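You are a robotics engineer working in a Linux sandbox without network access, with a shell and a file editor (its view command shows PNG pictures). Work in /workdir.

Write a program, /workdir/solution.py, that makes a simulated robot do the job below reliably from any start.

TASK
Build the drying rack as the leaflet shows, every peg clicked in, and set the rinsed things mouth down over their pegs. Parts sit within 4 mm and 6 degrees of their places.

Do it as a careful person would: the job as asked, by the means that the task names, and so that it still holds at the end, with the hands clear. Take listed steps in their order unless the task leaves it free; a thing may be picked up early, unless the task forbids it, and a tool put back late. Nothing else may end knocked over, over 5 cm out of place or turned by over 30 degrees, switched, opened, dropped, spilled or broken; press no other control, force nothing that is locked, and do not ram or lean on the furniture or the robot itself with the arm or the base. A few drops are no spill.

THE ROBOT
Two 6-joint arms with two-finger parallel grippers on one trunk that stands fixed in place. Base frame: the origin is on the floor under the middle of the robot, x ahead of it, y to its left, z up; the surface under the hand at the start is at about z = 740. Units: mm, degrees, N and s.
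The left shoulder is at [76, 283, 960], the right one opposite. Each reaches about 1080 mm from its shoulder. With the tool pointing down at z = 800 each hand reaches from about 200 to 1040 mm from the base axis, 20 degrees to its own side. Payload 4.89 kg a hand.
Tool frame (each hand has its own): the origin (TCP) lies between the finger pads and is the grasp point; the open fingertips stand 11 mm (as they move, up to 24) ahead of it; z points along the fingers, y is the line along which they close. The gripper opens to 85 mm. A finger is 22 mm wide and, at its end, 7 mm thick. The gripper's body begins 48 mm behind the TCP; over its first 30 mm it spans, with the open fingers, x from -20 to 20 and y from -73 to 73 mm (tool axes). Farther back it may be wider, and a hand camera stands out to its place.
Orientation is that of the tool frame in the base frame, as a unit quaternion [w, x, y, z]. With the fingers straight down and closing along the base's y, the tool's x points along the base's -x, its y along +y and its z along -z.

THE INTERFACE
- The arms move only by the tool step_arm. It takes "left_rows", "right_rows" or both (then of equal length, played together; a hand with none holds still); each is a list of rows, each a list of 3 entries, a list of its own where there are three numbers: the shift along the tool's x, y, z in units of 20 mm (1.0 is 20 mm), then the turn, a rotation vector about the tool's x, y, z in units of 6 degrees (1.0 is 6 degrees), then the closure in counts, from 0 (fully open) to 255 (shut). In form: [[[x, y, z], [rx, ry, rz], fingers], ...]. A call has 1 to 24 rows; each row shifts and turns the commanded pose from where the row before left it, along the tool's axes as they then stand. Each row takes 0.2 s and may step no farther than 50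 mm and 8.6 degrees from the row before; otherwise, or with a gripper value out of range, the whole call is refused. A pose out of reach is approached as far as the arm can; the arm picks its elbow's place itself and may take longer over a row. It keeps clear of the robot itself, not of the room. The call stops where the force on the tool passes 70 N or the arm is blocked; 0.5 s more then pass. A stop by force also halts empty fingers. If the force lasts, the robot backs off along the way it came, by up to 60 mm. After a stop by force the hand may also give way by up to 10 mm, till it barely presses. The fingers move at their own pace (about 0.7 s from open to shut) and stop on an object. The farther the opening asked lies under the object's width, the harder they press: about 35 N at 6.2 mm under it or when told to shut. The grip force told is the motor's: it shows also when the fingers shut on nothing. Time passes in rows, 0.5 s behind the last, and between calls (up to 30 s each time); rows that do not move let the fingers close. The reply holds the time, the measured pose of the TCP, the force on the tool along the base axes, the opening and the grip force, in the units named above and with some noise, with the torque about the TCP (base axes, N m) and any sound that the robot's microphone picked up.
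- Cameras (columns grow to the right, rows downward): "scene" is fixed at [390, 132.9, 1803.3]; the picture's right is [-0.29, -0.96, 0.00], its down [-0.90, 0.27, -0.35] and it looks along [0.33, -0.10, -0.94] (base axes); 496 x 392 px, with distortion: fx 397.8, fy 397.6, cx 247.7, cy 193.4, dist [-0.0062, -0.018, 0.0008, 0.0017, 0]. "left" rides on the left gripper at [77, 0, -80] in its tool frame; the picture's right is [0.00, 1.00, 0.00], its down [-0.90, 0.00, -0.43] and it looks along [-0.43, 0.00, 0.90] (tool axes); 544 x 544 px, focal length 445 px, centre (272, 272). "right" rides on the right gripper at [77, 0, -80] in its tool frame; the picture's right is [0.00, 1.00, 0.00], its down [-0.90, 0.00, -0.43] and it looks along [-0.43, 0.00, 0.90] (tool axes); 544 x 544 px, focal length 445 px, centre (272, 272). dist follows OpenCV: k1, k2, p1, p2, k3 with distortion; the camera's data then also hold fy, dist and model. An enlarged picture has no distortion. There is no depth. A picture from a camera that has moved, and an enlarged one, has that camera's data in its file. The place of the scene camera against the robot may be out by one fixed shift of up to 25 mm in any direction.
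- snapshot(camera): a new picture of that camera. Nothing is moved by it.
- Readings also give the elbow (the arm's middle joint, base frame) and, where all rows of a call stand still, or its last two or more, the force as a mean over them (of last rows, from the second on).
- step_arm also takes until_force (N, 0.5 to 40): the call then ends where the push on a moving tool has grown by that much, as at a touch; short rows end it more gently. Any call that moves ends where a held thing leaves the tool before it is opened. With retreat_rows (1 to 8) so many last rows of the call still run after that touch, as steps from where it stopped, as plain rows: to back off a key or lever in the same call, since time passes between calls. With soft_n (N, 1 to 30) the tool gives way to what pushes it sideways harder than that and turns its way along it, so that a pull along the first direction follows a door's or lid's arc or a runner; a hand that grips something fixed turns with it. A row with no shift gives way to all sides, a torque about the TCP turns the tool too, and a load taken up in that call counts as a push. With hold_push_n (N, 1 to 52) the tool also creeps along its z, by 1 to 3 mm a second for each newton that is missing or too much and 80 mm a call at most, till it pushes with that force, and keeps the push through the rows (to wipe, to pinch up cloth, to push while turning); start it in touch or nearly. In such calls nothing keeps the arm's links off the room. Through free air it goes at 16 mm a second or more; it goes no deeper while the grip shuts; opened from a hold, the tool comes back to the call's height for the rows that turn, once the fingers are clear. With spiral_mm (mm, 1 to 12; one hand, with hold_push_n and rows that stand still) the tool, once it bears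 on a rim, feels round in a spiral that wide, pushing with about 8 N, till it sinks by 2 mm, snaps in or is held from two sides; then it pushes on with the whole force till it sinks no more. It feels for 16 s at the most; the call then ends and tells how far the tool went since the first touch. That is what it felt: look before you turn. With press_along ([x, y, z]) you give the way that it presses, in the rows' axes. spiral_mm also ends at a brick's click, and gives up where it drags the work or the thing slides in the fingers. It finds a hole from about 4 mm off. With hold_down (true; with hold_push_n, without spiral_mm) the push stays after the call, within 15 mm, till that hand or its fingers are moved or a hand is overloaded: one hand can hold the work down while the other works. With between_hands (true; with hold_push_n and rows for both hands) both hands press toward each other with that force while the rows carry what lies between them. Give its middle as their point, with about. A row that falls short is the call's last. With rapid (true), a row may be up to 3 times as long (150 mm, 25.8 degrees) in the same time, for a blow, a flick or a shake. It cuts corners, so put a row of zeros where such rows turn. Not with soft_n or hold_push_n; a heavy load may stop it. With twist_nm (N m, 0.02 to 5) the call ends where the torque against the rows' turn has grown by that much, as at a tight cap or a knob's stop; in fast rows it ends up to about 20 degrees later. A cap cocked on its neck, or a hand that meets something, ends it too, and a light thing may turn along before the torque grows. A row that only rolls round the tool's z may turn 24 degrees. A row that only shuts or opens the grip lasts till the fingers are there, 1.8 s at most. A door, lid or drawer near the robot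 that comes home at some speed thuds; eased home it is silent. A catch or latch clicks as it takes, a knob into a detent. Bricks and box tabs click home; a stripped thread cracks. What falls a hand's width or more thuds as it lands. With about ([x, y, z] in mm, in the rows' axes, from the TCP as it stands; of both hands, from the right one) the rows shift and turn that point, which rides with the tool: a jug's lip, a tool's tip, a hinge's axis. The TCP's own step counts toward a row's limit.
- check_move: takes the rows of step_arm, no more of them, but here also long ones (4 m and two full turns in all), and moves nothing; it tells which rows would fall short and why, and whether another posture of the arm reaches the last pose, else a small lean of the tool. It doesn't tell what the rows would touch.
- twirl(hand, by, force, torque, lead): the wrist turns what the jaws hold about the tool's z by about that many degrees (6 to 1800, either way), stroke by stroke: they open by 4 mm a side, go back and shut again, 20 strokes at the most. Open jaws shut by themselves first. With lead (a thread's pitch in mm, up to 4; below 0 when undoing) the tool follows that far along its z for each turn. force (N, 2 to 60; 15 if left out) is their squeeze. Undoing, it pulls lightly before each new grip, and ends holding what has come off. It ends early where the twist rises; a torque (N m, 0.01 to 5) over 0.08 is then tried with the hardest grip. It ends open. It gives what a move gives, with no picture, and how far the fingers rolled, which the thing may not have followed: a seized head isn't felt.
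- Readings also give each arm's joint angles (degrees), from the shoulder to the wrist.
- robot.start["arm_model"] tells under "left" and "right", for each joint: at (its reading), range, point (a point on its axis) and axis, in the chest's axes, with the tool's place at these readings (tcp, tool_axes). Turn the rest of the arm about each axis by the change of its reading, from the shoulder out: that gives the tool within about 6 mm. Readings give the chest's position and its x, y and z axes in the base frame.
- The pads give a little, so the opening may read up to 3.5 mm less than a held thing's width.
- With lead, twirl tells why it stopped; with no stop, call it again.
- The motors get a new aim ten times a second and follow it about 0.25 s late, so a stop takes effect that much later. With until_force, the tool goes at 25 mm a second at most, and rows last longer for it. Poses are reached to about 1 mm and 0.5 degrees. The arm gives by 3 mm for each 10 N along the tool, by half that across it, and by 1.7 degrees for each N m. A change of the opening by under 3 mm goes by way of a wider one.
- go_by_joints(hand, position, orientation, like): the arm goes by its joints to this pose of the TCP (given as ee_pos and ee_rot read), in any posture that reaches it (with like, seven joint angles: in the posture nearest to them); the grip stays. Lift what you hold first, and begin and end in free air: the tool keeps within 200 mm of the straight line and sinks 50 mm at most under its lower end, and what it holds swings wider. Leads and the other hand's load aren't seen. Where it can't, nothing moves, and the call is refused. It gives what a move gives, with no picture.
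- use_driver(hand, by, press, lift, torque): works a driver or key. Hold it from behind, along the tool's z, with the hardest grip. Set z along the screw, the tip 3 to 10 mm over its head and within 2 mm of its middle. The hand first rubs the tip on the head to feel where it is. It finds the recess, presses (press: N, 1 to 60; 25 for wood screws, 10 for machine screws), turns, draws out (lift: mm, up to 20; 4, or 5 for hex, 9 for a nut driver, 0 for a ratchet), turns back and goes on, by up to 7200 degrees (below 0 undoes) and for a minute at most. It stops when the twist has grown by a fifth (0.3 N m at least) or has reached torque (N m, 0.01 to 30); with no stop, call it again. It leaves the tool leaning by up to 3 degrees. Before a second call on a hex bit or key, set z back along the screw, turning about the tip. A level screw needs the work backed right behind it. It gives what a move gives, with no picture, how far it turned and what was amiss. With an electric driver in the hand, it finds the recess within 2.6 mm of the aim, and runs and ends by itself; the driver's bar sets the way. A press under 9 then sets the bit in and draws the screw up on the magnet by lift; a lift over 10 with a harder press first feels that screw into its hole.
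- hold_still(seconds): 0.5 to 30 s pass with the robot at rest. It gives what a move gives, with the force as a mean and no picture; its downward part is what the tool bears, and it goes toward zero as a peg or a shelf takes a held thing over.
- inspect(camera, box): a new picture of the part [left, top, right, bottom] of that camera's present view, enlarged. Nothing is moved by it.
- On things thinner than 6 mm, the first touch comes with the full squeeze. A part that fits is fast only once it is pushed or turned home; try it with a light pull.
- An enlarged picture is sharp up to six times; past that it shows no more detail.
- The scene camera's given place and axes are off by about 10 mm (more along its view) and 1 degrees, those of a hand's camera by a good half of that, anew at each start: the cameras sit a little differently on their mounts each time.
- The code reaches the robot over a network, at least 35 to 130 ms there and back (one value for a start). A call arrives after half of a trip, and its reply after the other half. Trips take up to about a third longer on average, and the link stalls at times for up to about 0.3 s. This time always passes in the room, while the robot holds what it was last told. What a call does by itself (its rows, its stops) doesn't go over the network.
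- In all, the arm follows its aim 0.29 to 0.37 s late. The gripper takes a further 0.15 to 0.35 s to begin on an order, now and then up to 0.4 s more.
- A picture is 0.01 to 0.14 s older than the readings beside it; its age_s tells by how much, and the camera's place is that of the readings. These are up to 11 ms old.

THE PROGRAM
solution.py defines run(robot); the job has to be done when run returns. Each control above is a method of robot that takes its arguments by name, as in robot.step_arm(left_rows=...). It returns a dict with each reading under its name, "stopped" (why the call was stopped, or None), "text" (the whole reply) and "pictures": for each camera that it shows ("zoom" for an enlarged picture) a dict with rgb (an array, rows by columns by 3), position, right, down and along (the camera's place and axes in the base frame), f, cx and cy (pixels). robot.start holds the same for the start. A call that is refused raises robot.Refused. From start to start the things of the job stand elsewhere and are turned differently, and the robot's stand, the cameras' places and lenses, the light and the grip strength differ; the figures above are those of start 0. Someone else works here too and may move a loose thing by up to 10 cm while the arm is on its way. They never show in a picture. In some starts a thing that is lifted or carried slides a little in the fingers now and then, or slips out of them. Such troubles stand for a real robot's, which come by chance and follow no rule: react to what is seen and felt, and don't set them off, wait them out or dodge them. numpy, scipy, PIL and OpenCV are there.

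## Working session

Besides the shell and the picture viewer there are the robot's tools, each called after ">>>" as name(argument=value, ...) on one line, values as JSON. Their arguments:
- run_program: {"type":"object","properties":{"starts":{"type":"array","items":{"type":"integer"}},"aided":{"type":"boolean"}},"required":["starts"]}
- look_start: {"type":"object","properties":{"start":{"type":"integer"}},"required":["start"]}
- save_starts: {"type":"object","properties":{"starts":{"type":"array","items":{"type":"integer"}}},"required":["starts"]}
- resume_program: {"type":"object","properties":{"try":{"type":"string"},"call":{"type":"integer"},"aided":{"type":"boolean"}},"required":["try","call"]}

Start 0 reads:
t: 0.0
left_ee_pos: [590.6, 347.9, 1037.8]
left_ee_rot: [0.0, 0.0, 1.0, 0.0]
left_ft_force: [1.0, -0.3, -1.1]
left_moment: [0.0, 0.0, 0.0]
left_finger_gap: 85.4
left_finger_force: 0.1
left_joint angles: [-6.7, 5.4, 0.0, 99.8, 105.3, 90.0, -6.7]
left_elbow: [104.2, 417.1, 1384.7]
right_ee_pos: [517.7, -214.9, 1058.8]
right_ee_rot: [0.0, 0.0, 1.0, 0.0]
right_ft_force: [0.5, 0.4, -0.1]
right_moment: [-0.01, 0.02, -0.01]
right_finger_gap: 85.2
right_finger_force: 0.0
right_joint angles: [8.7, 0.1, 0.0, 102.3, 102.4, 90.0, 8.7]
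right_elbow: [59.3, -414.8, 1386.4]
chest position: [0.1, -0.0, 959.9]
chest axes: [[1.0, 0.0, 0.0], [0.0, 1.0, 0.0], [0.0, 0.0, 1.0]]
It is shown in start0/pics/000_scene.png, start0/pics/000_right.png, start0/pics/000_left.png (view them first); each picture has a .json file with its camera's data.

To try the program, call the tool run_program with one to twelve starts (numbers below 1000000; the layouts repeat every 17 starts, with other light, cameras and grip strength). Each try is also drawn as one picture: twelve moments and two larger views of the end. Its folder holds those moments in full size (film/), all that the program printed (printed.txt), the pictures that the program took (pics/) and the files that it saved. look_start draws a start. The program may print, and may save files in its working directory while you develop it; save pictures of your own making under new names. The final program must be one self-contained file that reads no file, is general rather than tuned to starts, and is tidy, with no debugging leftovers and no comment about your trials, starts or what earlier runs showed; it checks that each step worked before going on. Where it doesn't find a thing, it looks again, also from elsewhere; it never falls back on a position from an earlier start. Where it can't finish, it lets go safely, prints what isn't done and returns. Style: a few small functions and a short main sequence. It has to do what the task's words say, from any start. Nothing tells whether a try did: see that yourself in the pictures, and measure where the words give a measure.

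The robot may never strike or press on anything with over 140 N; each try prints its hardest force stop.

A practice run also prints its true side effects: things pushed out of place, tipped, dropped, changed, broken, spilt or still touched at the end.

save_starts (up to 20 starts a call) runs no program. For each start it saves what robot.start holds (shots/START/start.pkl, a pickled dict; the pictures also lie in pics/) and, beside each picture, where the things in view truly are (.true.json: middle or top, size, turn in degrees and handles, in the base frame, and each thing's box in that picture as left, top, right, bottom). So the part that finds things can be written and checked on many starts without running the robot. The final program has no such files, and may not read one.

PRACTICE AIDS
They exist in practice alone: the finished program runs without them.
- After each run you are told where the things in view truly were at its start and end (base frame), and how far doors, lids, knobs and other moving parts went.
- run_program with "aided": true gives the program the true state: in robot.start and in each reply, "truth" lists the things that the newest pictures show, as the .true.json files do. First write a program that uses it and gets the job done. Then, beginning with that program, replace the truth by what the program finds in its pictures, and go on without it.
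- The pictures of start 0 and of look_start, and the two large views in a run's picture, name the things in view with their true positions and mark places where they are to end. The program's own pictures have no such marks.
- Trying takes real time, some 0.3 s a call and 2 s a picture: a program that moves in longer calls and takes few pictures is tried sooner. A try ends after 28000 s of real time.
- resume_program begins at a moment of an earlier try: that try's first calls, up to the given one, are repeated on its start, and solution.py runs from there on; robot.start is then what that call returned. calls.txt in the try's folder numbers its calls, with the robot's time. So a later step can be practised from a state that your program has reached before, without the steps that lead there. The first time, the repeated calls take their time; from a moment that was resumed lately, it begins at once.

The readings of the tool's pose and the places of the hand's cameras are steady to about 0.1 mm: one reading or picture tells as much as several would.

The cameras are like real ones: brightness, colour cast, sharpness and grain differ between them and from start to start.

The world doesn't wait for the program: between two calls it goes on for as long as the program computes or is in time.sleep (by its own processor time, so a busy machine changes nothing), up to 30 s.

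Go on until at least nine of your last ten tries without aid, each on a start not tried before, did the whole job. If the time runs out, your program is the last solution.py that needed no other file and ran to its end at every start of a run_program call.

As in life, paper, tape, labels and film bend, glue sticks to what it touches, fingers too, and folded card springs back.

```bash
cd /workdir; ls -laR . | head -50; cat start0/pics/*.json; nproc; free -g
```

```text
.:
total 16
drwxr-xr-x  4 agent agent 4096 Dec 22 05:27 .
drwxr-xr-x 22 root  root  4096 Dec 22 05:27 ..
drwxr-xr-x  2 agent agent 4096 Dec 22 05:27 pics
drwxr-xr-x  3 agent agent 4096 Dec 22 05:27 start0

./pics:
total 8
drwxr-xr-x 2 agent agent 4096 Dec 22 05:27 .
drwxr-xr-x 4 agent agent 4096 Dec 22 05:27 ..

./start0:
total 12
drwxr-xr-x 3 agent agent 4096 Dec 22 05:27 .
drwxr-xr-x 4 agent agent 4096 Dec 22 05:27 ..
drwxr-xr-x 2 agent agent 4096 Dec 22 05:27 pics

./start0/pics:
total 928
drwxr-xr-x 2 agent agent   4096 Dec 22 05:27 .
drwxr-xr-x 3 agent agent   4096 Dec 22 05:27 ..
-rw-r--r-- 1 agent agent    189 Jan  1  1970 000_left.json
-rw-r--r-- 1 agent agent 332718 Jan  1  1970 000_left.png
-rw-r--r-- 1 agent agent    190 Jan  1  1970 000_right.json
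-rw-r--r-- 1 agent agent 330358 Jan  1  1970 000_right.png
-rw-r--r-- 1 agent agent    270 Jan  1  1970 000_scene.json
-rw-r--r-- 1 agent agent 260769 Jan  1  1970 000_scene.png
{"position": [513.7, 348.0, 1118.2], "right": [-0.0004, 1.0, 0.0006], "down": [0.9029, 0.0001, 0.43], "along": [0.43, 0.0006, -0.9029], "f": 445.0, "cx": 272.0, "cy": 272.0, "age_s": 0.051}{"position": [441.4, -214.6, 1139.1], "right": [-0.0007, 1.0, 0.0003], "down": [0.9028, 0.0005, 0.43], "along": [0.43, 0.0006, -0.9028], "f": 445.0, "cx": 272.0, "cy": 272.0, "age_s": 0.048}{"position": [390.0, 132.9, 1803.3], "right": [-0.2875, -0.9578, 0.0], "down": [-0.898, 0.2696, -0.3477], "along": [0.333, -0.1, -0.9376], "f": 397.8, "cx": 247.7, "cy": 193.4, "fy": 397.6, "dist": [-0.0062, -0.018, 0.0008, 0.0017, 0], "model": "radial", "age_s": 0.042}2
               total        used        free      shared  buff/cache   available
Mem:               3           0           3           0           0           3
Swap:              0           0           0
```

View /workdir/start0/pics/000_scene.png

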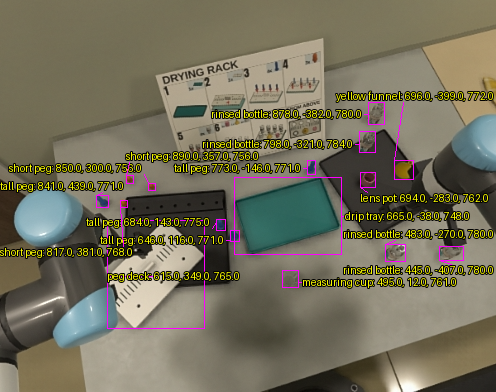

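View /workdir/start0/pics/000_right.png

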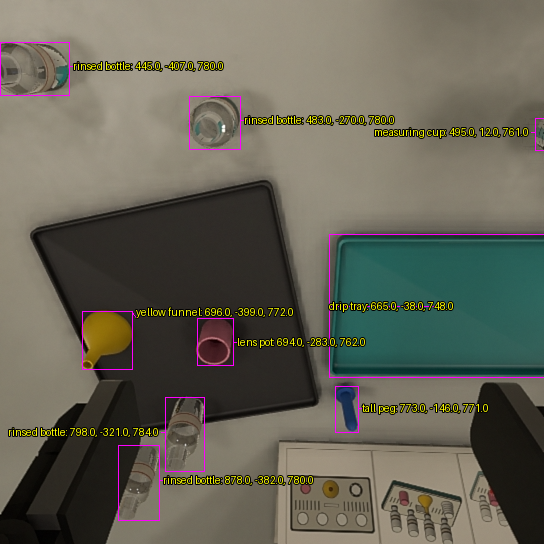

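View /workdir/start0/pics/000_left.png

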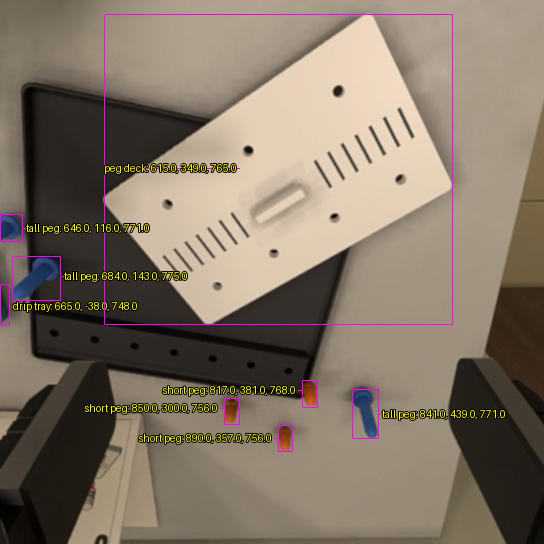

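>>> save_starts(starts=[0,1,2,3,4,5,6,7,8,9,10,11,12,13,14,15,16])

```text
shots/0: start.pkl, pics/000_scene.true.json, pics/000_right.true.json, pics/000_left.true.json
shots/1: start.pkl, pics/000_scene.true.json, pics/000_right.true.json, pics/000_left.true.json
shots/2: start.pkl, pics/000_scene.true.json, pics/000_right.true.json, pics/000_left.true.json
shots/3: start.pkl, pics/000_scene.true.json, pics/000_right.true.json, pics/000_left.true.json
shots/4: start.pkl, pics/000_scene.true.json, pics/000_right.true.json, pics/000_left.true.json
shots/5: start.pkl, pics/000_scene.true.json, pics/000_right.true.json, pics/000_left.true.json
shots/6: start.pkl, pics/000_scene.true.json, pics/000_right.true.json, pics/000_left.true.json
shots/7: start.pkl, pics/000_scene.true.json, pics/000_right.true.json, pics/000_left.true.json
shots/8: start.pkl, pics/000_scene.true.json, pics/000_right.true.json, pics/000_left.true.json
shots/9: start.pkl, pics/000_scene.true.json, pics/000_right.true.json, pics/000_left.true.json
shots/10: start.pkl, pics/000_scene.true.json, pics/000_right.true.json, pics/000_left.true.json
shots/11: start.pkl, pics/000_scene.true.json, pics/000_right.true.json, pics/000_left.true.json
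shots/12: start.pkl, pics/000_scene.true.json, pics/000_right.true.json, pics/000_left.true.json
shots/13: start.pkl, pics/000_scene.true.json, pics/000_right.true.json, pics/000_left.true.json
shots/14: start.pkl, pics/000_scene.true.json, pics/000_right.true.json, pics/000_left.true.json
shots/15: start.pkl, pics/000_scene.true.json, pics/000_right.true.json, pics/000_left.true.json
shots/16: start.pkl, pics/000_scene.true.json, pics/000_right.true.json, pics/000_left.true.json
```

>>> look_start(start=1)

```text
t: 0.0
left_ee_pos: [554.6, 214.5, 991.7]
left_ee_rot: [0.0, 0.0, 1.0, 0.0]
left_ft_force: [0.5, 0.3, -0.9]
left_moment: [0.03, -0.02, -0.02]
left_finger_gap: 85.2
left_finger_force: 0.0
left_joint angles: [8.1, 7.5, 0.0, 104.7, 112.1, 90.0, 8.1]
left_elbow: [116.3, 403.5, 1380.7]
right_ee_pos: [676.4, -244.5, 999.3]
right_ee_rot: [0.0, 0.0, 1.0, 0.0]
right_ft_force: [0.4, 0.1, 0.2]
right_moment: [-0.02, -0.02, -0.02]
right_finger_gap: 85.5
right_finger_force: 0.0
right_joint angles: [3.8, 21.0, 0.0, 86.1, 107.1, 90.0, 3.8]
right_elbow: [210.1, -402.5, 1358.4]
chest position: [0.1, -0.0, 960.0]
chest axes: [[1.0, 0.0, 0.0], [0.0, 1.0, 0.0], [0.0, 0.0, 1.0]]
pictures: runs/002_start1/pics/000_scene.png, runs/002_start1/pics/000_right.png, runs/002_start1/pics/000_left.png
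```

```bash
cd /workdir; ls -R shots/0 runs; cat shots/0/pics/000_scene.true.json; echo; python3 -c "
import pickle
d=pickle.load(open('shots/0/start.pkl','rb'))
for k,v in d.items():
    if k!='pictures': print(k,':',v)
    else:
        for c,p in v.items(): print(c,{a:(b if a!='rgb' else b.shape) for a,b in p.items()})
"; python3 -c "import cv2, scipy, numpy, sys; print(cv2.__version__, scipy.__version__, numpy.__version__, sys.version)"; pip list 2>/dev/null
```

```text
runs:
002_start1

runs/002_start1:
pics

runs/002_start1/pics:
000_left.json
000_left.png
000_right.json
000_right.png
000_scene.json
000_scene.png

shots/0:
pics
start.pkl

shots/0/pics:
000_left.json
000_left.png
000_left.true.json
000_right.json
000_right.png
000_right.true.json
000_scene.json
000_scene.png
000_scene.true.json
{"time_s": 0.0, "things": [{"name": "drip tray", "centre": [665.0, -38.0, 748.0], "size": [256.0, 156.0, 16.0], "yaw": -90.0, "tilt": 0, "foot_top_z": [740.0, 756.0], "box": [234, 177, 341, 254]}, {"name": "peg deck", "centre": [615.0, 349.0, 765.0], "size": [246.0, 146.0, 38.0], "yaw": -58.0, "tilt": 1, "foot_top_z": [744.0, 786.0], "box": [107, 220, 204, 328]}, {"name": "rinsed bottle", "centre": [445.0, -407.0, 780.0], "size": [34.0, 34.0, 80.0], "yaw": -134.0, "tilt": 0, "foot_top_z": [740.0, 819.0], "box": [439, 246, 463, 260]}, {"name": "rinsed bottle", "centre": [878.0, -382.0, 780.0], "size": [34.0, 34.0, 80.0], "yaw": -49.0, "tilt": 0, "foot_top_z": [740.0, 819.0], "box": [368, 102, 384, 124]}, {"name": "rinsed bottle", "centre": [483.0, -270.0, 780.0], "size": [34.0, 34.0, 80.0], "yaw": 140.0, "tilt": 0, "foot_top_z": [740.0, 819.0], "box": [385, 244, 405, 261]}, {"name": "rinsed bottle", "centre": [798.0, -321.0, 784.0], "size": [34.0, 34.0, 80.0], "yaw": 43.0, "tilt":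 0, "foot_top_z": [744.0, 823.0], "box": [359, 131, 375, 152]}, {"name": "measuring cup", "centre": [495.0, 12.0, 761.0], "size": [41.0, 41.0, 42.0], "yaw": -170.0, "tilt": 0, "foot_top_z": [740.0, 782.0], "box": [282, 270, 298, 287]}, {"name": "yellow funnel", "centre": [696.0, -399.0, 772.0], "size": [51.0, 51.0, 56.0], "yaw": 33.0, "tilt": 0, "foot_top_z": [744.0, 800.0], "box": [394, 160, 413, 179]}, {"name": "lens pot", "centre": [694.0, -283.0, 762.0], "size": [32.0, 32.0, 36.0], "yaw": -43.0, "tilt": 0, "foot_top_z": [744.0, 780.0], "box": [360, 172, 375, 187]}, {"name": "tall peg", "centre": [841.0, 439.0, 771.0], "size": [22.0, 22.0, 62.0], "yaw": 168.0, "tilt": 0, "foot_top_z": [740.0, 802.0], "box": [96, 195, 108, 207]}, {"name": "tall peg", "centre": [684.0, 143.0, 775.0], "size": [22.0, 22.0, 62.0], "yaw": -65.0, "tilt": 0, "foot_top_z": [744.0, 806.0], "box": [216, 219, 225, 230]}, {"name": "tall peg", "centre": [646.0, 116.0, 771.0], "size": [22.0, 22.0, 62.0], "yaw": -172.0, "tilt": 0, "foot_top_z": [740.0, 802.0], "box": [230, 230, 239, 241]}, {"name": "tall peg", "centre": [773.0, -146.0, 771.0], "size": [22.0, 22.0, 62.0], "yaw": 44.0, "tilt": 0, "foot_top_z": [740.0, 802.0], "box": [307, 160, 315, 174]}, {"name": "short peg", "centre": [850.0, 300.0, 756.0], "size": [15.0, 15.0, 32.0], "yaw": -59.0, "tilt": 0, "foot_top_z": [740.0, 772.0], "box": [148, 183, 155, 190]}, {"name": "short peg", "centre": [890.0, 357.0, 756.0], "size": [15.0, 15.0, 32.0], "yaw": 41.0, "tilt": 0, "foot_top_z": [740.0, 772.0], "box": [126, 175, 133, 183]}, {"name": "short peg", "centre": [817.0, 381.0, 768.0], "size": [15.0, 15.0, 32.0], "yaw": 80.0, "tilt": 0, "foot_top_z": [752.0, 784.0], "box": [120, 200, 127, 207]}]}
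stopped : None
text : t: 0.0
left_ee_pos: [590.6, 347.9, 1037.8]
left_ee_rot: [0.0, 0.0, 1.0, 0.0]
left_ft_force: [1.0, -0.3, -1.1]
left_moment: [0.0, 0.0, 0.0]
left_finger_gap: 85.4
left_finger_force: 0.1
left_joint angles: [-6.7, 5.4, 0.0, 99.8, 105.3, 90.0, -6.7]
left_elbow: [104.2, 417.1, 1384.7]
right_ee_pos: [517.7, -214.9, 1058.8]
right_ee_rot: [0.0, 0.0, 1.0, 0.0]
right_ft_force: [0.5, 0.4, -0.1]
right_moment: [-0.01, 0.02, -0.01]
right_finger_gap: 85.2
right_finger_force: 0.0
right_joint angles: [8.7, 0.1, 0.0, 102.3, 102.4, 90.0, 8.7]
right_elbow: [59.3, -414.8, 1386.4]
chest position: [0.1, -0.0, 959.9]
chest axes: [[1.0, 0.0, 0.0], [0.0, 1.0, 0.0], [0.0, 0.0, 1.0]]
t : 0.0
left_ee_pos : [590.6, 347.9, 1037.8]
left_ee_rot : [0.0, 0.0, 1.0, 0.0]
left_ft_force : [1.0, -0.3, -1.1]
left_moment : [0.0, 0.0, 0.0]
left_finger_gap : 85.4
left_finger_force : 0.1
left_joint angles : [-6.7, 5.4, 0.0, 99.8, 105.3, 90.0, -6.7]
left_elbow : [104.2, 417.1, 1384.7]
right_ee_pos : [517.7, -214.9, 1058.8]
right_ee_rot : [0.0, 0.0, 1.0, 0.0]
right_ft_force : [0.5, 0.4, -0.1]
right_moment : [-0.01, 0.02, -0.01]
right_finger_gap : 85.2
right_finger_force : 0.0
right_joint angles : [8.7, 0.1, 0.0, 102.3, 102.4, 90.0, 8.7]
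right_elbow : [59.3, -414.8, 1386.4]
chest position : [0.1, -0.0, 959.9]
chest axes : [[1.0, 0.0, 0.0], [0.0, 1.0, 0.0], [0.0, 0.0, 1.0]]
scene {'position': array([ 390. ,  132.9, 1803.3]), 'right': array([-0.2875, -0.9578,  0.    ]), 'down': array([-0.898 ,  0.2696, -0.3477]), 'along': array([ 0.333 , -0.1   , -0.9376]), 'f': 397.8, 'cx': 247.7, 'cy': 193.4, 'fy': 397.6, 'dist': array([-0.0062, -0.018 ,  0.0008,  0.0017,  0.    ]), 'model': 'radial', 'age_s': 0.042, 'rgb': (392, 496, 3)}
right {'position': array([ 441.4, -214.6, 1139.1]), 'right': array([-7.e-04,  1.e+00,  3.e-04]), 'down': array([9.028e-01, 5.000e-04, 4.300e-01]), 'along': array([ 4.300e-01,  6.000e-04, -9.028e-01]), 'f': 445.0, 'cx': 272.0, 'cy': 272.0, 'age_s': 0.048, 'rgb': (544, 544, 3)}
left {'position': array([ 513.7,  348. , 1118.2]), 'right': array([-4.e-04,  1.e+00,  6.e-04]), 'down': array([9.029e-01, 1.000e-04, 4.300e-01]), 'along': array([ 4.300e-01,  6.000e-04, -9.029e-01]), 'f': 445.0, 'cx': 272.0, 'cy': 272.0, 'age_s': 0.051, 'rgb': (544, 544, 3)}
arm_model : {'left': {'at': [-6.74, 5.44, 0.0, 99.83, 105.28, 90.0, -6.74], 'range': [[-170.0, 170.0], [-95.0, 112.0], [0.0, 0.0], [2.0, 164.0], [-66.0, 273.0], [-170.0, 170.0], [-175.0, 175.0]], 'point': [[60.0, 420.0, 0.0], [76.2, 283.0, 0.0], [76.2, 283.0, 0.0], [100.8, 417.8, 423.1], [476.4, 462.2, 319.8], [491.3, 336.0, 319.8], [590.6, 347.8, 219.8]], 'axis': [[0.0, 0.0, -1.0], [-0.1174, 0.9931, 0.0], [0.0, 0.0, 0.0], [-0.1174, 0.9931, 0.0], [0.1174, -0.9931, 0.0], [0.9931, 0.1174, 0.0], [0.0, 0.0, 1.0]], 'slides': [False, False, False, False, False, False, False], 'tcp': [590.6, 347.8, 77.8], 'tool_axes': [[-1.0, -0.0001, 0.0], [-0.0001, 1.0, 0.0], [0.0, 0.0, -1.0]]}, 'right': {'at': [8.67, 0.09, 0.0, 102.29, 102.37, 90.0, 8.66], 'range':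 [[-170.0, 170.0], [-95.0, 112.0], [0.0, 0.0], [2.0, 164.0], [-66.0, 273.0], [-170.0, 170.0], [-175.0, 175.0]], 'point': [[60.0, -420.0, 0.0], [39.2, -283.6, 0.0], [39.2, -283.6, 0.0], [59.6, -413.0, 425.0], [438.1, -355.3, 341.0], [419.0, -229.7, 341.0], [517.8, -214.6, 241.0]], 'axis': [[0.0, 0.0, 1.0], [-0.1507, 0.9886, 0.0], [0.0, 0.0, 0.0], [-0.1507, 0.9886, 0.0], [0.1507, -0.9886, 0.0], [-0.9886, -0.1507, 0.0001], [-0.0001, 0.0, -1.0]], 'slides': [False, False, False, False, False, False, False], 'tcp': [517.8, -214.6, 98.9], 'tool_axes': [[-1.0, -0.0001, 0.0001], [-0.0001, 1.0, 0.0], [-0.0001, 0.0, -1.0]]}}
4.12.0 1.16.1 2.3.5 3.13.15 (main, Aug  5 2026, 12:25:43) [GCC 15.3.0]
```

View /workdir/runs/002_start1/pics/000_scene.png

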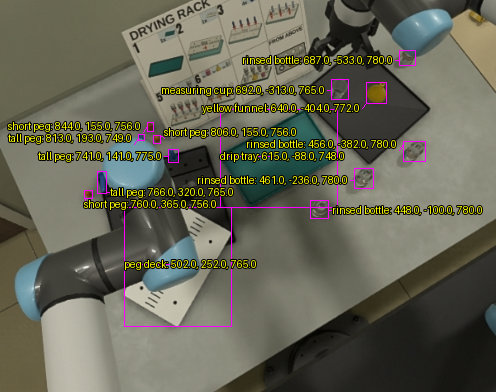

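```bash
cd /workdir; cat > /tmp/sum.py <<'E'
import json,pickle,glob,numpy as np
for s in range(17):
    d=pickle.load(open(f'shots/{s}/start.pkl','rb'))
    T={}
    for c in ['scene','left','right']:
        for t in json.load(open(f'shots/{s}/pics/000_{c}.true.json'))['things']:
            T.setdefault((t['name'],tuple(t['centre'])),(t,[]))[1].append(c[0])
    print('== start',s,'scene',d['pictures']['scene']['position'],d['pictures']['scene']['rgb'].shape,round(d['pictures']['scene']['f']),'L',d['left_ee_pos'],'R',d['right_ee_pos'],d['chest position'], d['pictures']['left']['f'])
    for k,(t,c) in sorted(T.items()):
        print('  ',t['name'],t['centre'],t['size'],'yaw',t['yaw'],'tilt',t['tilt'],t['foot_top_z'],''.join(c),{a:b for a,b in t.items() if a not in('name','centre','size','yaw','tilt','foot_top_z','box')} or '')
E
python3 /tmp/sum.py | sed 's/\.0//g'
```

```text
== start 0 scene [ 390.   132.9 1803.3] (392, 496, 3) 398 L [590.6, 347.9, 1037.8] R [517.7, -214.9, 1058.8] [0.1, -0, 959.9] 445
   drip tray [665, -38, 748] [256, 156, 16] yaw -90 tilt 0 [740, 756] slr 
   lens pot [694, -283, 762] [32, 32, 36] yaw -43 tilt 0 [744, 780] slr 
   measuring cup [495, 12, 761] [41, 41, 42] yaw -170 tilt 0 [740, 782] slr 
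   peg deck [615, 349, 765] [246, 146, 38] yaw -58 tilt 1 [744, 786] slr 
   rinsed bottle [445, -407, 780] [34, 34, 80] yaw -134 tilt 0 [740, 819] slr 
   rinsed bottle [483, -270, 780] [34, 34, 80] yaw 140 tilt 0 [740, 819] slr 
   rinsed bottle [798, -321, 784] [34, 34, 80] yaw 43 tilt 0 [744, 823] slr 
   rinsed bottle [878, -382, 780] [34, 34, 80] yaw -49 tilt 0 [740, 819] slr 
   short peg [817, 381, 768] [15, 15, 32] yaw 80 tilt 0 [752, 784] slr 
   short peg [850, 300, 756] [15, 15, 32] yaw -59 tilt 0 [740, 772] slr 
   short peg [890, 357, 756] [15, 15, 32] yaw 41 tilt 0 [740, 772] slr 
   tall peg [646, 116, 771] [22, 22, 62] yaw -172 tilt 0 [740, 802] slr 
   tall peg [684, 143, 775] [22, 22, 62] yaw -65 tilt 0 [744, 806] slr 
   tall peg [773, -146, 771] [22, 22, 62] yaw 44 tilt 0 [740, 802] slr 
   tall peg [841, 439, 771] [22, 22, 62] yaw 168 tilt 0 [740, 802] slr 
   yellow funnel [696, -399, 772] [51, 51, 56] yaw 33 tilt 0 [744, 800] slr 
== start 1 scene [ 324.9  198.5 1823.2] (392, 496, 3) 458 L [554.6, 214.5, 991.7] R [676.4, -244.5, 999.3] [0.1, -0, 960] 445
   drip tray [615, -88, 748] [256, 156, 16] yaw -90 tilt 0 [740, 756] slr 
   lens pot [840, -476, 758] [32, 32, 36] yaw 138 tilt 0 [740, 776] slr 
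   measuring cup [692, -313, 765] [41, 41, 42] yaw 76 tilt 0 [744, 786] slr 
   peg deck [502, 252, 765] [246, 146, 38] yaw -59 tilt 3 [740, 790] slr 
   rinsed bottle [448, -100, 780] [34, 34, 80] yaw -17 tilt 0 [740, 819] slr 
   rinsed bottle [456, -382, 780] [34, 34, 80] yaw -82 tilt 0 [740, 819] slr 
   rinsed bottle [461, -236, 780] [34, 34, 80] yaw -126 tilt 0 [740, 819] slr 
   rinsed bottle [687, -533, 780] [34, 34, 80] yaw 82 tilt 0 [740, 819] slr 
   short peg [760, 365, 756] [15, 15, 32] yaw -128 tilt 0 [740, 772] slr 
   short peg [806, 155, 756] [15, 15, 32] yaw 16 tilt 0 [740, 772] slr 
   short peg [844, 155, 756] [15, 15, 32] yaw 40 tilt 0 [740, 772] slr 
   tall peg [741, 141, 775] [22, 22, 62] yaw 169 tilt 0 [744, 806] slr 
   tall peg [766, 320, 765] [22, 22, 62] yaw -79 tilt 69 [740, 790] slr 
   tall peg [813, 193, 749] [22, 22, 62] yaw -74 tilt 96 [733, 765] slr 
   tall peg [826, 222, 771] [22, 22, 62] yaw 98 tilt 0 [740, 802] slr 
   yellow funnel [640, -404, 772] [51, 51, 56] yaw 120 tilt 0 [744, 800] slr 
== start 2 scene [ 196.5  723.2 1134.9] (392, 496, 3) 414 L [532.7, 174.2, 1071.2] R [675, -301.6, 996.2] [0, 0.1, 960] 445
   drip tray [715, -88, 748] [256, 156, 16] yaw -90 tilt 0 [740, 756] slr 
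   lens pot [465, -107, 758] [32, 32, 36] yaw -95 tilt 0 [740, 776] slr 
   measuring cup [573, -148, 761] [41, 41, 42] yaw 46 tilt 0 [740, 782] slr 
   peg deck [601, 247, 765] [246, 146, 38] yaw 13 tilt 2 [740, 790] slr 
   rinsed bottle [609, -359, 784] [34, 34, 80] yaw -155 tilt 0 [744, 823] slr 
   rinsed bottle [675, -547, 780] [34, 34, 80] yaw 153 tilt 0 [740, 819] slr 
   rinsed bottle [701, -326, 784] [34, 34, 80] yaw 63 tilt 0 [744, 823] slr 
   rinsed bottle [750, -375, 784] [34, 34, 80] yaw -166 tilt 0 [744, 823] slr 
   short peg [825, -136, 756] [15, 15, 32] yaw 179 tilt 0 [740, 772] slr 
   short peg [872, 381, 756] [15, 15, 32] yaw 132 tilt 0 [740, 772] slr 
   short peg [928, 149, 756] [15, 15, 32] yaw -47 tilt 0 [740, 772] slr 
   tall peg [662, 108, 775] [22, 22, 62] yaw -45 tilt 0 [744, 806] slr 
   tall peg [851, 389, 749] [22, 22, 62] yaw 2 tilt 96 [733, 765] slr 
   tall peg [892, 199, 771] [22, 22, 62] yaw -135 tilt 0 [740, 802] slr 
   tall peg [940, 196, 771] [22, 22, 62] yaw 98 tilt 0 [740, 802] slr 
   yellow funnel [949, -388, 768] [51, 51, 56] yaw -131 tilt 0 [740, 796] slr 
== start 3 scene [ 249.1 -104.3 1799.8] (392, 496, 3) 462 L [637.5, 197.5, 1012.8] R [590.2, -277.4, 1041] [-0, 0, 959.9] 445
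   drip tray [615, -88, 748] [256, 156, 16] yaw -90 tilt 0 [740, 756] slr 
   lens pot [647, -525, 758] [32, 32, 36] yaw -157 tilt 0 [740, 776] slr 
   measuring cup [650, -273, 765] [41, 41, 42] yaw -14 tilt 0 [744, 786] slr 
   peg deck [581, 288, 765] [246, 146, 38] yaw 88 tilt 1 [744, 786] slr 
   rinsed bottle [354, -288, 780] [34, 34, 80] yaw -116 tilt 0 [740, 819] slr 
   rinsed bottle [488, -215, 780] [34, 34, 80] yaw -21 tilt 0 [740, 819] slr 
   rinsed bottle [737, -530, 780] [34, 34, 80] yaw -27 tilt 0 [740, 819] slr 
   rinsed bottle [861, -392, 780] [34, 34, 80] yaw 74 tilt 0 [740, 819] slr 
   short peg [728, 229, 774] [15, 15, 32] yaw 37 tilt 0 [758, 790] slr 
   short peg [739, 158, 762] [15, 15, 32] yaw 31 tilt 57 [745, 779] slr 
   short peg [771, 326, 760] [15, 15, 32] yaw -40 tilt 0 [744, 776] slr 
   tall peg [516, 133, 775] [22, 22, 62] yaw 36 tilt 0 [744, 806] slr 
   tall peg [553, 93, 783] [22, 22, 62] yaw -8 tilt 0 [752, 814] slr 
   tall peg [767, 401, 771] [22, 22, 62] yaw 179 tilt 0 [740, 802] slr 
   tall peg [836, 224, 771] [22, 22, 62] yaw 85 tilt 0 [740, 802] slr 
   yellow funnel [427, -325, 768] [51, 51, 56] yaw 153 tilt 0 [740, 796] slr 
== start 4 scene [ 416.5 -379.1 1828.9] (392, 496, 3) 392 L [551, 102, 1032.9] R [554.6, -324.8, 1058.3] [-0.3, 0, 960] 445
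   drip tray [477, -132, 748] [256, 156, 16] yaw -2 tilt 0 [740, 756] slr 
   lens pot [602, -424, 762] [32, 32, 36] yaw -98 tilt 0 [744, 780] slr 
   measuring cup [481, -290, 761] [41, 41, 42] yaw -74 tilt 0 [740, 782] slr 
   peg deck [562, 240, 765] [246, 146, 38] yaw 159 tilt 1 [744, 786] slr 
   rinsed bottle [666, -422, 784] [34, 34, 80] yaw 92 tilt 0 [744, 823] slr 
   rinsed bottle [683, -341, 784] [34, 34, 80] yaw 52 tilt 0 [744, 823] slr 
   rinsed bottle [688, -493, 784] [34, 34, 80] yaw 1 tilt 0 [744, 823] slr 
   rinsed bottle [740, -321, 784] [34, 34, 80] yaw -5 tilt 0 [744, 823] slr 
   short peg [710, 350, 756] [15, 15, 32] yaw -43 tilt 0 [740, 772] slr 
   short peg [714, -114, 756] [15, 15, 32] yaw -150 tilt 0 [740, 772] slr 
   short peg [893, 224, 756] [15, 15, 32] yaw -58 tilt 0 [740, 772] slr 
   tall peg [534, 83, 775] [22, 22, 62] yaw 129 tilt 0 [744, 806] slr 
   tall peg [596, 103, 775] [22, 22, 62] yaw -159 tilt 0 [744, 806] slr 
   tall peg [829, 117, 771] [22, 22, 62] yaw -44 tilt 0 [740, 802] slr 
   tall peg [842, 330, 771] [22, 22, 62] yaw 23 tilt 0 [740, 802] slr 
   yellow funnel [961, -438, 768] [51, 51, 56] yaw 55 tilt 0 [740, 796] slr 
== start 5 scene [ 284.9  236.7 1831.8] (392, 496, 3) 417 L [556.9, 300.6, 1036.6] R [577.3, -252.2, 1017.1] [-0, 0.1, 959.8] 445
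   drip tray [615, 12, 748] [256, 156, 16] yaw -90 tilt 0 [740, 756] slr 
   lens pot [448, -231, 758] [32, 32, 36] yaw 83 tilt 0 [740, 776] slr 
   measuring cup [398, -291, 761] [41, 41, 42] yaw -4 tilt 0 [740, 782] slr 
   peg deck [570, 446, 765] [246, 146, 38] yaw 108 tilt 0 [746, 784] slr 
   rinsed bottle [526, -449, 780] [34, 34, 80] yaw -18 tilt 0 [740, 819] slr 
   rinsed bottle [645, -248, 784] [34, 34, 80] yaw 75 tilt 0 [744, 823] slr 
   rinsed bottle [717, -381, 780] [34, 34, 80] yaw -65 tilt 0 [740, 819] slr 
   rinsed bottle [803, -300, 780] [34, 34, 80] yaw 119 tilt 0 [740, 819] slr 
   short peg [565, 247, 760] [15, 15, 32] yaw -105 tilt 0 [744, 776] slr 
   short peg [592, 176, 747] [15, 15, 32] yaw 157 tilt 95 [737, 757] slr 
   short peg [609, 247, 760] [15, 15, 32] yaw 57 tilt 0 [744, 776] slr 
   tall peg [474, 83, 771] [22, 22, 62] yaw -71 tilt 0 [740, 802] slr 
   tall peg [721, 115, 771] [22, 22, 62] yaw -140 tilt 0 [740, 802] slr 
   tall peg [758, 477, 771] [22, 22, 62] yaw -38 tilt 0 [740, 802] slr 
   tall peg [812, 262, 771] [22, 22, 62] yaw -7 tilt 0 [740, 802] slr 
   yellow funnel [429, -3, 768] [51, 51, 56] yaw -97 tilt 0 [740, 796] slr 
== start 6 scene [ 277.1 -128.6 1751. ] (392, 496, 3) 423 L [565.6, 225.9, 993.6] R [716.7, -342, 1022.8] [-0.1, -0.1, 959.8] 445
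   drip tray [615, -38, 748] [256, 156, 16] yaw -90 tilt 0 [740, 756] slr 
   job tray [628, 265, 749] [280, 260, 18] yaw -100 tilt 0 [740, 758] slr 
   job tray [635, -313, 746] [230, 260, 12] yaw -78 tilt 0 [740, 752] slr 
   lens pot [411, -277, 758] [32, 32, 36] yaw -55 tilt 0 [740, 776] slr 
   measuring cup [631, -305, 765] [41, 41, 42] yaw 117 tilt 0 [744, 786] slr 
   peg deck [586, 321, 764] [246, 146, 38] yaw -76 tilt 1 [744, 785] slr 
   rinsed bottle [539, -289, 784] [34, 34, 80] yaw -134 tilt 0 [744, 823] slr 
   rinsed bottle [560, -409, 784] [34, 34, 80] yaw 172 tilt 0 [744, 823] slr 
   rinsed bottle [739, -303, 784] [34, 34, 80] yaw -148 tilt 0 [744, 823] slr 
   rinsed bottle [817, -387, 780] [34, 34, 80] yaw -42 tilt 0 [740, 819] slr 
   short peg [461, 67, 756] [15, 15, 32] yaw 62 tilt 0 [740, 772] slr 
   short peg [781, 311, 756] [15, 15, 32] yaw -65 tilt 0 [740, 772] slr 
   tall peg [531, 179, 753] [22, 22, 62] yaw 64 tilt 96 [734, 771] slr 
   tall peg [797, 224, 771] [22, 22, 62] yaw -160 tilt 0 [740, 802] slr 
   tall peg [837, 276, 771] [22, 22, 62] yaw 112 tilt 0 [740, 802] slr 
   yellow funnel [464, -393, 768] [51, 51, 56] yaw 65 tilt 0 [740, 796] slr 
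== start 7 scene [ 341.5  204.7 1824.1] (392, 496, 3) 447 L [535, 167.1, 1066.2] R [641.2, -289.6, 996.4] [-0.1, 0.1, 960] 445
   drip tray [665, -138, 748] [256, 156, 16] yaw -90 tilt 0 [740, 756] slr 
   job tray [685, -413, 746] [230, 260, 12] yaw 0 tilt 0 [740, 752] slr 
   lens pot [601, -425, 762] [32, 32, 36] yaw -167 tilt 0 [744, 780] slr 
   measuring cup [406, -327, 761] [41, 41, 42] yaw -28 tilt 0 [740, 782] slr 
   peg deck [585, 226, 765] [246, 146, 38] yaw -27 tilt 1 [744, 785] slr 
   rinsed bottle [492, -167, 780] [34, 34, 80] yaw -123 tilt 0 [740, 819] slr 
   rinsed bottle [663, -568, 780] [34, 34, 80] yaw 61 tilt 0 [740, 819] slr 
   rinsed bottle [875, -439, 780] [34, 34, 80] yaw -66 tilt 0 [740, 819] slr 
   short peg [769, -83, 756] [15, 15, 32] yaw 29 tilt 0 [740, 772] slr 
   short peg [867, 310, 756] [15, 15, 32] yaw -26 tilt 0 [740, 772] slr 
   short peg [877, 124, 756] [15, 15, 32] yaw 112 tilt 0 [740, 772] slr 
   tall peg [539, -3, 771] [22, 22, 62] yaw -127 tilt 0 [740, 802] slr 
   tall peg [751, 351, 771] [22, 22, 62] yaw -12 tilt 0 [740, 802] slr 
   tall peg [820, 176, 771] [22, 22, 62] yaw 91 tilt 0 [740, 802] slr 
   tall peg [895, 178, 771] [22, 22, 62] yaw -137 tilt 0 [740, 802] slr 
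   yellow funnel [516, -313, 768] [51, 51, 56] yaw 23 tilt 0 [740, 796] slr 
== start 8 scene [ 181.6   97.7 2119. ] (392, 496, 3) 524 L [493.3, 266, 1056.3] R [570.8, -183.6, 993.6] [0, 0.1, 959.8] 445
   drip tray [615, -88, 748] [256, 156, 16] yaw -90 tilt 0 [740, 756] slr 
   job tray [569, -379, 746] [230, 260, 12] yaw -80 tilt 0 [740, 752] slr 
   lens pot [661, -360, 762] [32, 32, 36] yaw 99 tilt 0 [744, 780] slr 
   measuring cup [482, -92, 761] [41, 41, 42] yaw -163 tilt 0 [740, 782] slr 
   peg deck [618, 349, 765] [246, 146, 38] yaw 86 tilt 1 [744, 786] slr 
   rinsed bottle [416, -217, 780] [34, 34, 80] yaw -44 tilt 0 [740, 819] slr 
   rinsed bottle [565, -389, 784] [34, 34, 80] yaw 67 tilt 0 [744, 823] slr 
   rinsed bottle [604, -286, 784] [34, 34, 80] yaw -136 tilt 0 [744, 823] slr 
   short peg [722, 44, 756] [15, 15, 32] yaw -100 tilt 0 [740, 772] slr 
   short peg [807, 156, 756] [15, 15, 32] yaw 28 tilt 0 [740, 772] slr 
   short peg [841, 326, 756] [15, 15, 32] yaw 63 tilt 0 [740, 772] slr 
   tall peg [788, 398, 771] [22, 22, 62] yaw 9 tilt 0 [740, 802] slr 
   tall peg [824, 244, 771] [22, 22, 62] yaw 94 tilt 0 [740, 802] slr 
   tall peg [827, 364, 771] [22, 22, 62] yaw -81 tilt 0 [740, 802] slr 
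   tall peg [833, 275, 749] [22, 22, 62] yaw 48 tilt 96 [733, 765] slr 
   yellow funnel [489, -481, 772] [51, 51, 56] yaw -159 tilt 0 [744, 800] slr 
== start 9 scene [ 410.7  135.5 1839.9] (392, 496, 3) 467 L [619.8, 128.4, 1070] R [661.6, -423.4, 983.7] [-0.1, -0.1, 960.1] 445
   drip tray [665, -38, 748] [256, 156, 16] yaw -90 tilt 0 [740, 756] slr 
   job tray [685, -313, 746] [230, 260, 12] yaw -78 tilt 0 [740, 752] slr 
   lens pot [451, -35, 758] [32, 32, 36] yaw -42 tilt 0 [740, 776] slr 
   measuring cup [677, -497, 761] [41, 41, 42] yaw -56 tilt 0 [740, 782] slr 
   peg deck [569, 295, 765] [246, 146, 38] yaw -27 tilt 1 [744, 786] slr 
   rinsed bottle [446, -299, 780] [34, 34, 80] yaw 168 tilt 0 [740, 819] slr 
   rinsed bottle [645, -345, 784] [34, 34, 80] yaw -172 tilt 0 [744, 823] slr 
   rinsed bottle [722, -269, 784] [34, 34, 80] yaw 5 tilt 0 [744, 823] slr 
   rinsed bottle [892, -351, 780] [34, 34, 80] yaw 174 tilt 0 [740, 819] slr 
   short peg [769, -85, 756] [15, 15, 32] yaw 37 tilt 0 [740, 772] slr 
   short peg [783, 370, 751] [15, 15, 32] yaw 175 tilt 95 [739, 763] slr 
   tall peg [497, 36, 771] [22, 22, 62] yaw 63 tilt 0 [740, 802] slr 
   tall peg [556, 26, 771] [22, 22, 62] yaw 122 tilt 0 [740, 802] slr 
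   tall peg [789, 231, 764] [22, 22, 62] yaw -103 tilt 90 [749, 779] slr 
   tall peg [874, 343, 771] [22, 22, 62] yaw 129 tilt 0 [740, 802] slr 
   yellow funnel [491, -218, 768] [51, 51, 56] yaw 168 tilt 0 [740, 796] slr 
== start 10 scene [ -71.7  967.7 1254.6] (392, 496, 3) 524 L [616.9, 207.9, 1072.7] R [555.3, -232.4, 996.5] [0.1, 0, 960] 445
   drip tray [615, -88, 748] [256, 156, 16] yaw -90 tilt 0 [740, 756] slr 
   lens pot [478, -88, 758] [32, 32, 36] yaw 62 tilt 0 [740, 776] slr 
   measuring cup [636, -321, 765] [41, 41, 42] yaw -97 tilt 0 [744, 786] slr 
   peg deck [540, 277, 765] [246, 146, 38] yaw -21 tilt 1 [744, 785] slr 
   rinsed bottle [517, -557, 780] [34, 34, 80] yaw 8 tilt 0 [740, 819] slr 
   rinsed bottle [721, -409, 784] [34, 34, 80] yaw -94 tilt 0 [744, 823] slr 
   rinsed bottle [821, -373, 780] [34, 34, 80] yaw -140 tilt 0 [740, 819] slr 
   rinsed bottle [838, -447, 780] [34, 34, 80] yaw -155 tilt 0 [740, 819] slr 
   short peg [572, 95, 756] [15, 15, 32] yaw -144 tilt 0 [740, 772] slr 
   short peg [766, 320, 751] [15, 15, 32] yaw -176 tilt 95 [741, 761] slr 
   short peg [844, 228, 756] [15, 15, 32] yaw -130 tilt 0 [740, 772] slr 
   tall peg [489, 87, 771] [22, 22, 62] yaw 157 tilt 0 [740, 802] slr 
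   tall peg [785, 400, 771] [22, 22, 62] yaw 60 tilt 0 [740, 802] slr 
   tall peg [790, 210, 771] [22, 22, 62] yaw -12 tilt 0 [740, 802] slr 
   tall peg [817, 311, 771] [22, 22, 62] yaw 16 tilt 0 [740, 802] slr 
   yellow funnel [395, -200, 768] [51, 51, 56] yaw -97 tilt 0 [740, 796] slr 
== start 11 scene [ 271.2 -233.1 2119.7] (392, 496, 3) 524 L [635.3, 316.3, 1009] R [586, -324, 1007.3] [0.1, 0.1, 959.9] 445
   drip tray [715, -38, 748] [256, 156, 16] yaw -90 tilt 0 [740, 756] slr 
   lens pot [846, -331, 762] [32, 32, 36] yaw -59 tilt 0 [744, 780] slr 
   measuring cup [561, -264, 761] [41, 41, 42] yaw 15 tilt 0 [740, 782] slr 
   peg deck [674, 322, 767] [246, 146, 38] yaw 93 tilt 2 [744, 790] slr 
   rinsed bottle [496, -453, 780] [34, 34, 80] yaw 133 tilt 0 [740, 819] slr 
   rinsed bottle [590, -106, 780] [34, 34, 80] yaw -19 tilt 0 [740, 819] slr 
   rinsed bottle [787, -519, 780] [34, 34, 80] yaw -23 tilt 0 [740, 819] slr 
   rinsed bottle [971, -351, 780] [34, 34, 80] yaw -131 tilt 0 [740, 819] slr 
   short peg [891, 213, 756] [15, 15, 32] yaw -162 tilt 0 [740, 772] slr 
   short peg [910, 400, 756] [15, 15, 32] yaw -154 tilt 0 [740, 772] slr 
   short peg [947, 313, 756] [15, 15, 32] yaw 1 tilt 0 [740, 772] slr 
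   tall peg [828, -120, 771] [22, 22, 62] yaw 125 tilt 0 [740, 802] slr 
   tall peg [837, 447, 749] [22, 22, 62] yaw 174 tilt 96 [733, 765] slr 
   tall peg [914, 274, 749] [22, 22, 62] yaw 73 tilt 96 [733, 765] slr 
   tall peg [946, 216, 771] [22, 22, 62] yaw -60 tilt 0 [740, 802] slr 
   yellow funnel [582, 2, 768] [51, 51, 56] yaw -147 tilt 0 [740, 796] slr 
== start 12 scene [ 136.4 -664.5 1384.1] (392, 496, 3) 437 L [548.6, 114.6, 1070.4] R [633.7, -388.8, 1030.1] [0.1, -0.1, 960] 445
   drip tray [665, -188, 748] [256, 156, 16] yaw -90 tilt 0 [740, 756] slr 
   lens pot [446, -464, 758] [32, 32, 36] yaw -102 tilt 0 [740, 776] slr 
   measuring cup [873, -469, 761] [41, 41, 42] yaw -36 tilt 0 [740, 782] slr 
   peg deck [551, 156, 764] [246, 146, 38] yaw 77 tilt 4 [740, 789] slr 
   rinsed bottle [433, -376, 780] [34, 34, 80] yaw -167 tilt 0 [740, 819] slr 
   rinsed bottle [738, -384, 784] [34, 34, 80] yaw -37 tilt 0 [744, 823] slr 
   rinsed bottle [741, -509, 784] [34, 34, 80] yaw -54 tilt 0 [744, 823] slr 
   rinsed bottle [966, -457, 780] [34, 34, 80] yaw -106 tilt 0 [740, 819] slr 
   short peg [579, 9, 760] [15, 15, 32] yaw -22 tilt 0 [744, 776] slr 
   short peg [705, 198, 760] [15, 15, 32] yaw 2 tilt 0 [744, 776] slr 
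   short peg [897, 199, 756] [15, 15, 32] yaw 149 tilt 0 [740, 772] slr 
   tall peg [679, 44, 775] [22, 22, 62] yaw -176 tilt 0 [744, 806] slr 
   tall peg [722, 278, 771] [22, 22, 62] yaw -55 tilt 0 [740, 802] slr 
   tall peg [871, 60, 771] [22, 22, 62] yaw -73 tilt 0 [740, 802] slr 
   tall peg [888, 138, 771] [22, 22, 62] yaw -45 tilt 0 [740, 802] slr 
   yellow funnel [508, -325, 768] [51, 51, 56] yaw -2 tilt 0 [740, 796] slr 
== start 13 scene [ 289.4   25.9 1808.5] (392, 496, 3) 426 L [596.8, 288.8, 976] R [523.3, -201.4, 992.3] [-0, -0, 960] 445
   drip tray [615, 12, 748] [256, 156, 16] yaw -90 tilt 0 [740, 756] slr 
   lens pot [727, -262, 762] [32, 32, 36] yaw -61 tilt 0 [744, 780] slr 
   measuring cup [640, -253, 765] [41, 41, 42] yaw -106 tilt 0 [744, 786] slr 
   peg deck [503, 337, 765] [246, 146, 38] yaw -14 tilt 3 [740, 790] slr 
   rinsed bottle [395, -133, 780] [34, 34, 80] yaw 16 tilt 0 [740, 819] slr 
   rinsed bottle [467, -302, 780] [34, 34, 80] yaw -14 tilt 0 [740, 819] slr 
   rinsed bottle [517, -115, 757] [34, 34, 80] yaw 9 tilt 90 [737, 777] slr 
   rinsed bottle [730, -470, 780] [34, 34, 80] yaw 177 tilt 0 [740, 819] slr 
   short peg [508, 124, 756] [15, 15, 32] yaw -146 tilt 0 [740, 772] slr 
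   short peg [791, 275, 747] [15, 15, 32] yaw -97 tilt 95 [735, 759] slr 
   short peg [839, 369, 756] [15, 15, 32] yaw -180 tilt 0 [740, 772] slr 
   tall peg [738, 330, 764] [22, 22, 62] yaw -102 tilt 90 [751, 777] slr 
   tall peg [750, 506, 771] [22, 22, 62] yaw 58 tilt 0 [740, 802] slr 
   tall peg [814, 440, 771] [22, 22, 62] yaw -37 tilt 0 [740, 802] slr 
   tall peg [826, 301, 771] [22, 22, 62] yaw -79 tilt 0 [740, 802] slr 
   yellow funnel [840, -247, 768] [51, 51, 56] yaw -89 tilt 0 [740, 796] slr 
== start 14 scene [ 346.7  -50.1 1804. ] (392, 496, 3) 458 L [541.1, 146.6, 993.4] R [704.7, -347.4, 1032.9] [0.1, 0, 960.2] 445
   drip tray [568, -151, 748] [256, 156, 16] yaw 11 tilt 0 [740, 756] slr 
   lens pot [377, -181, 758] [32, 32, 36] yaw -3 tilt 0 [740, 776] slr 
   measuring cup [685, -318, 765] [41, 41, 42] yaw 17 tilt 0 [744, 786] slr 
   peg deck [642, 177, 763] [246, 146, 38] yaw -103 tilt 0 [744, 782] slr 
   rinsed bottle [470, -441, 780] [34, 34, 80] yaw 164 tilt 0 [740, 819] slr 
   rinsed bottle [604, -395, 784] [34, 34, 80] yaw -95 tilt 0 [744, 823] slr 
   rinsed bottle [728, -398, 784] [34, 34, 80] yaw -171 tilt 0 [744, 823] slr 
   rinsed bottle [919, -392, 780] [34, 34, 80] yaw -12 tilt 0 [740, 819] slr 
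   short peg [824, 234, 760] [15, 15, 32] yaw 128 tilt 0 [744, 776] slr 
   short peg [852, 93, 747] [15, 15, 32] yaw 164 tilt 95 [735, 759] slr 
   short peg [872, 261, 747] [15, 15, 32] yaw 76 tilt 95 [735, 759] slr 
   tall peg [697, 5, 771] [22, 22, 62] yaw -172 tilt 0 [740, 802] slr 
   tall peg [818, 313, 771] [22, 22, 62] yaw 135 tilt 0 [740, 802] slr 
   tall peg [851, 120, 749] [22, 22, 62] yaw 108 tilt 96 [733, 765] slr 
   tall peg [883, 149, 771] [22, 22, 62] yaw 102 tilt 0 [740, 802] slr 
   yellow funnel [675, -593, 768] [51, 51, 56] yaw -20 tilt 0 [740, 796] slr 
== start 15 scene [ 369.4 -194.  1799.9] (392, 496, 3) 460 L [525.1, 195.8, 1076.1] R [503.7, -245.9, 1033.1] [-0.2, -0, 960.2] 445
   drip tray [665, -38, 748] [256, 156, 16] yaw -90 tilt 0 [740, 756] slr 
   lens pot [538, 1, 758] [32, 32, 36] yaw 94 tilt 0 [740, 776] slr 
   measuring cup [443, -21, 761] [41, 41, 42] yaw -80 tilt 0 [740, 782] slr 
   peg deck [619, 306, 764] [246, 146, 38] yaw 163 tilt 1 [744, 785] slr 
   rinsed bottle [619, -225, 784] [34, 34, 80] yaw 179 tilt 0 [744, 823] slr 
   rinsed bottle [660, -462, 780] [34, 34, 80] yaw -53 tilt 0 [740, 819] slr 
   rinsed bottle [738, -485, 780] [34, 34, 80] yaw 74 tilt 0 [740, 819] slr 
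   rinsed bottle [904, -320, 780] [34, 34, 80] yaw 38 tilt 0 [740, 819] slr 
   short peg [528, 91, 756] [15, 15, 32] yaw 0 tilt 0 [740, 772] slr 
   short peg [663, 104, 747] [15, 15, 32] yaw -76 tilt 95 [735, 759] slr 
   short peg [830, 236, 756] [15, 15, 32] yaw -8 tilt 0 [740, 772] slr 
   tall peg [771, 29, 771] [22, 22, 62] yaw 178 tilt 0 [740, 802] slr 
   tall peg [774, 453, 771] [22, 22, 62] yaw -104 tilt 0 [740, 802] slr 
   tall peg [835, 306, 771] [22, 22, 62] yaw -84 tilt 0 [740, 802] slr 
   tall peg [878, 374, 771] [22, 22, 62] yaw 10 tilt 0 [740, 802] slr 
   yellow funnel [727, -392, 772] [51, 51, 56] yaw 128 tilt 0 [744, 800] slr 
== start 16 scene [ 380.3   29.2 1836.7] (392, 496, 3) 450 L [584.7, 223.4, 1005.9] R [577.3, -275.1, 1055.6] [0, -0.2, 960] 445
   drip tray [615, -88, 748] [256, 156, 16] yaw -90 tilt 0 [740, 756] slr 
   job tray [636, 217, 749] [280, 260, 18] yaw -102 tilt 0 [740, 758] slr 
   lens pot [461, -154, 758] [32, 32, 36] yaw 79 tilt 0 [740, 776] slr 
   measuring cup [452, -47, 761] [41, 41, 42] yaw -135 tilt 0 [740, 782] slr 
   peg deck [602, 291, 765] [246, 146, 38] yaw 59 tilt 0 [746, 784] slr 
   rinsed bottle [427, -284, 780] [34, 34, 80] yaw 161 tilt 0 [740, 819] slr 
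   rinsed bottle [558, -424, 784] [34, 34, 80] yaw -59 tilt 0 [744, 823] slr 
   rinsed bottle [816, -372, 780] [34, 34, 80] yaw -74 tilt 0 [740, 819] slr 
   short peg [524, 137, 760] [15, 15, 32] yaw 148 tilt 0 [744, 776] slr 
   short peg [738, 124, 760] [15, 15, 32] yaw -6 tilt 0 [744, 776] slr 
   short peg [832, 270, 747] [15, 15, 32] yaw -90 tilt 95 [737, 757] slr 
   tall peg [454, 46, 771] [22, 22, 62] yaw -167 tilt 0 [740, 802] slr 
   tall peg [721, 6, 771] [22, 22, 62] yaw 24 tilt 0 [740, 802] slr 
   tall peg [746, 389, 771] [22, 22, 62] yaw -81 tilt 0 [740, 802] slr 
   tall peg [792, 211, 771] [22, 22, 62] yaw -52 tilt 0 [740, 802] slr 
   yellow funnel [629, -431, 772] [51, 51, 56] yaw 104 tilt 0 [744, 800] slr 
```

```bash
cd /workdir; mkdir -p v; cat > /tmp/m.py <<'E'
import pickle,cv2,numpy as np
ims=[]
for s in range(17):
    d=pickle.load(open(f'shots/{s}/start.pkl','rb'))
    im=d['pictures']['scene']['rgb'][:,:,::-1].copy()
    im=cv2.resize(im,(496,392))
    cv2.putText(im,str(s),(5,25),0,0.9,(0,0,255),2)
    ims.append(im)
ims.append(ims[0]*0)
cv2.imwrite('v/a.png',np.vstack([np.hstack(ims[i*3:i*3+3]) for i in range(3)]))
cv2.imwrite('v/b.png',np.vstack([np.hstack(ims[i*3:i*3+3]) for i in range(3,6)]))
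E
python3 /tmp/m.py
```

```text
(no output)
```

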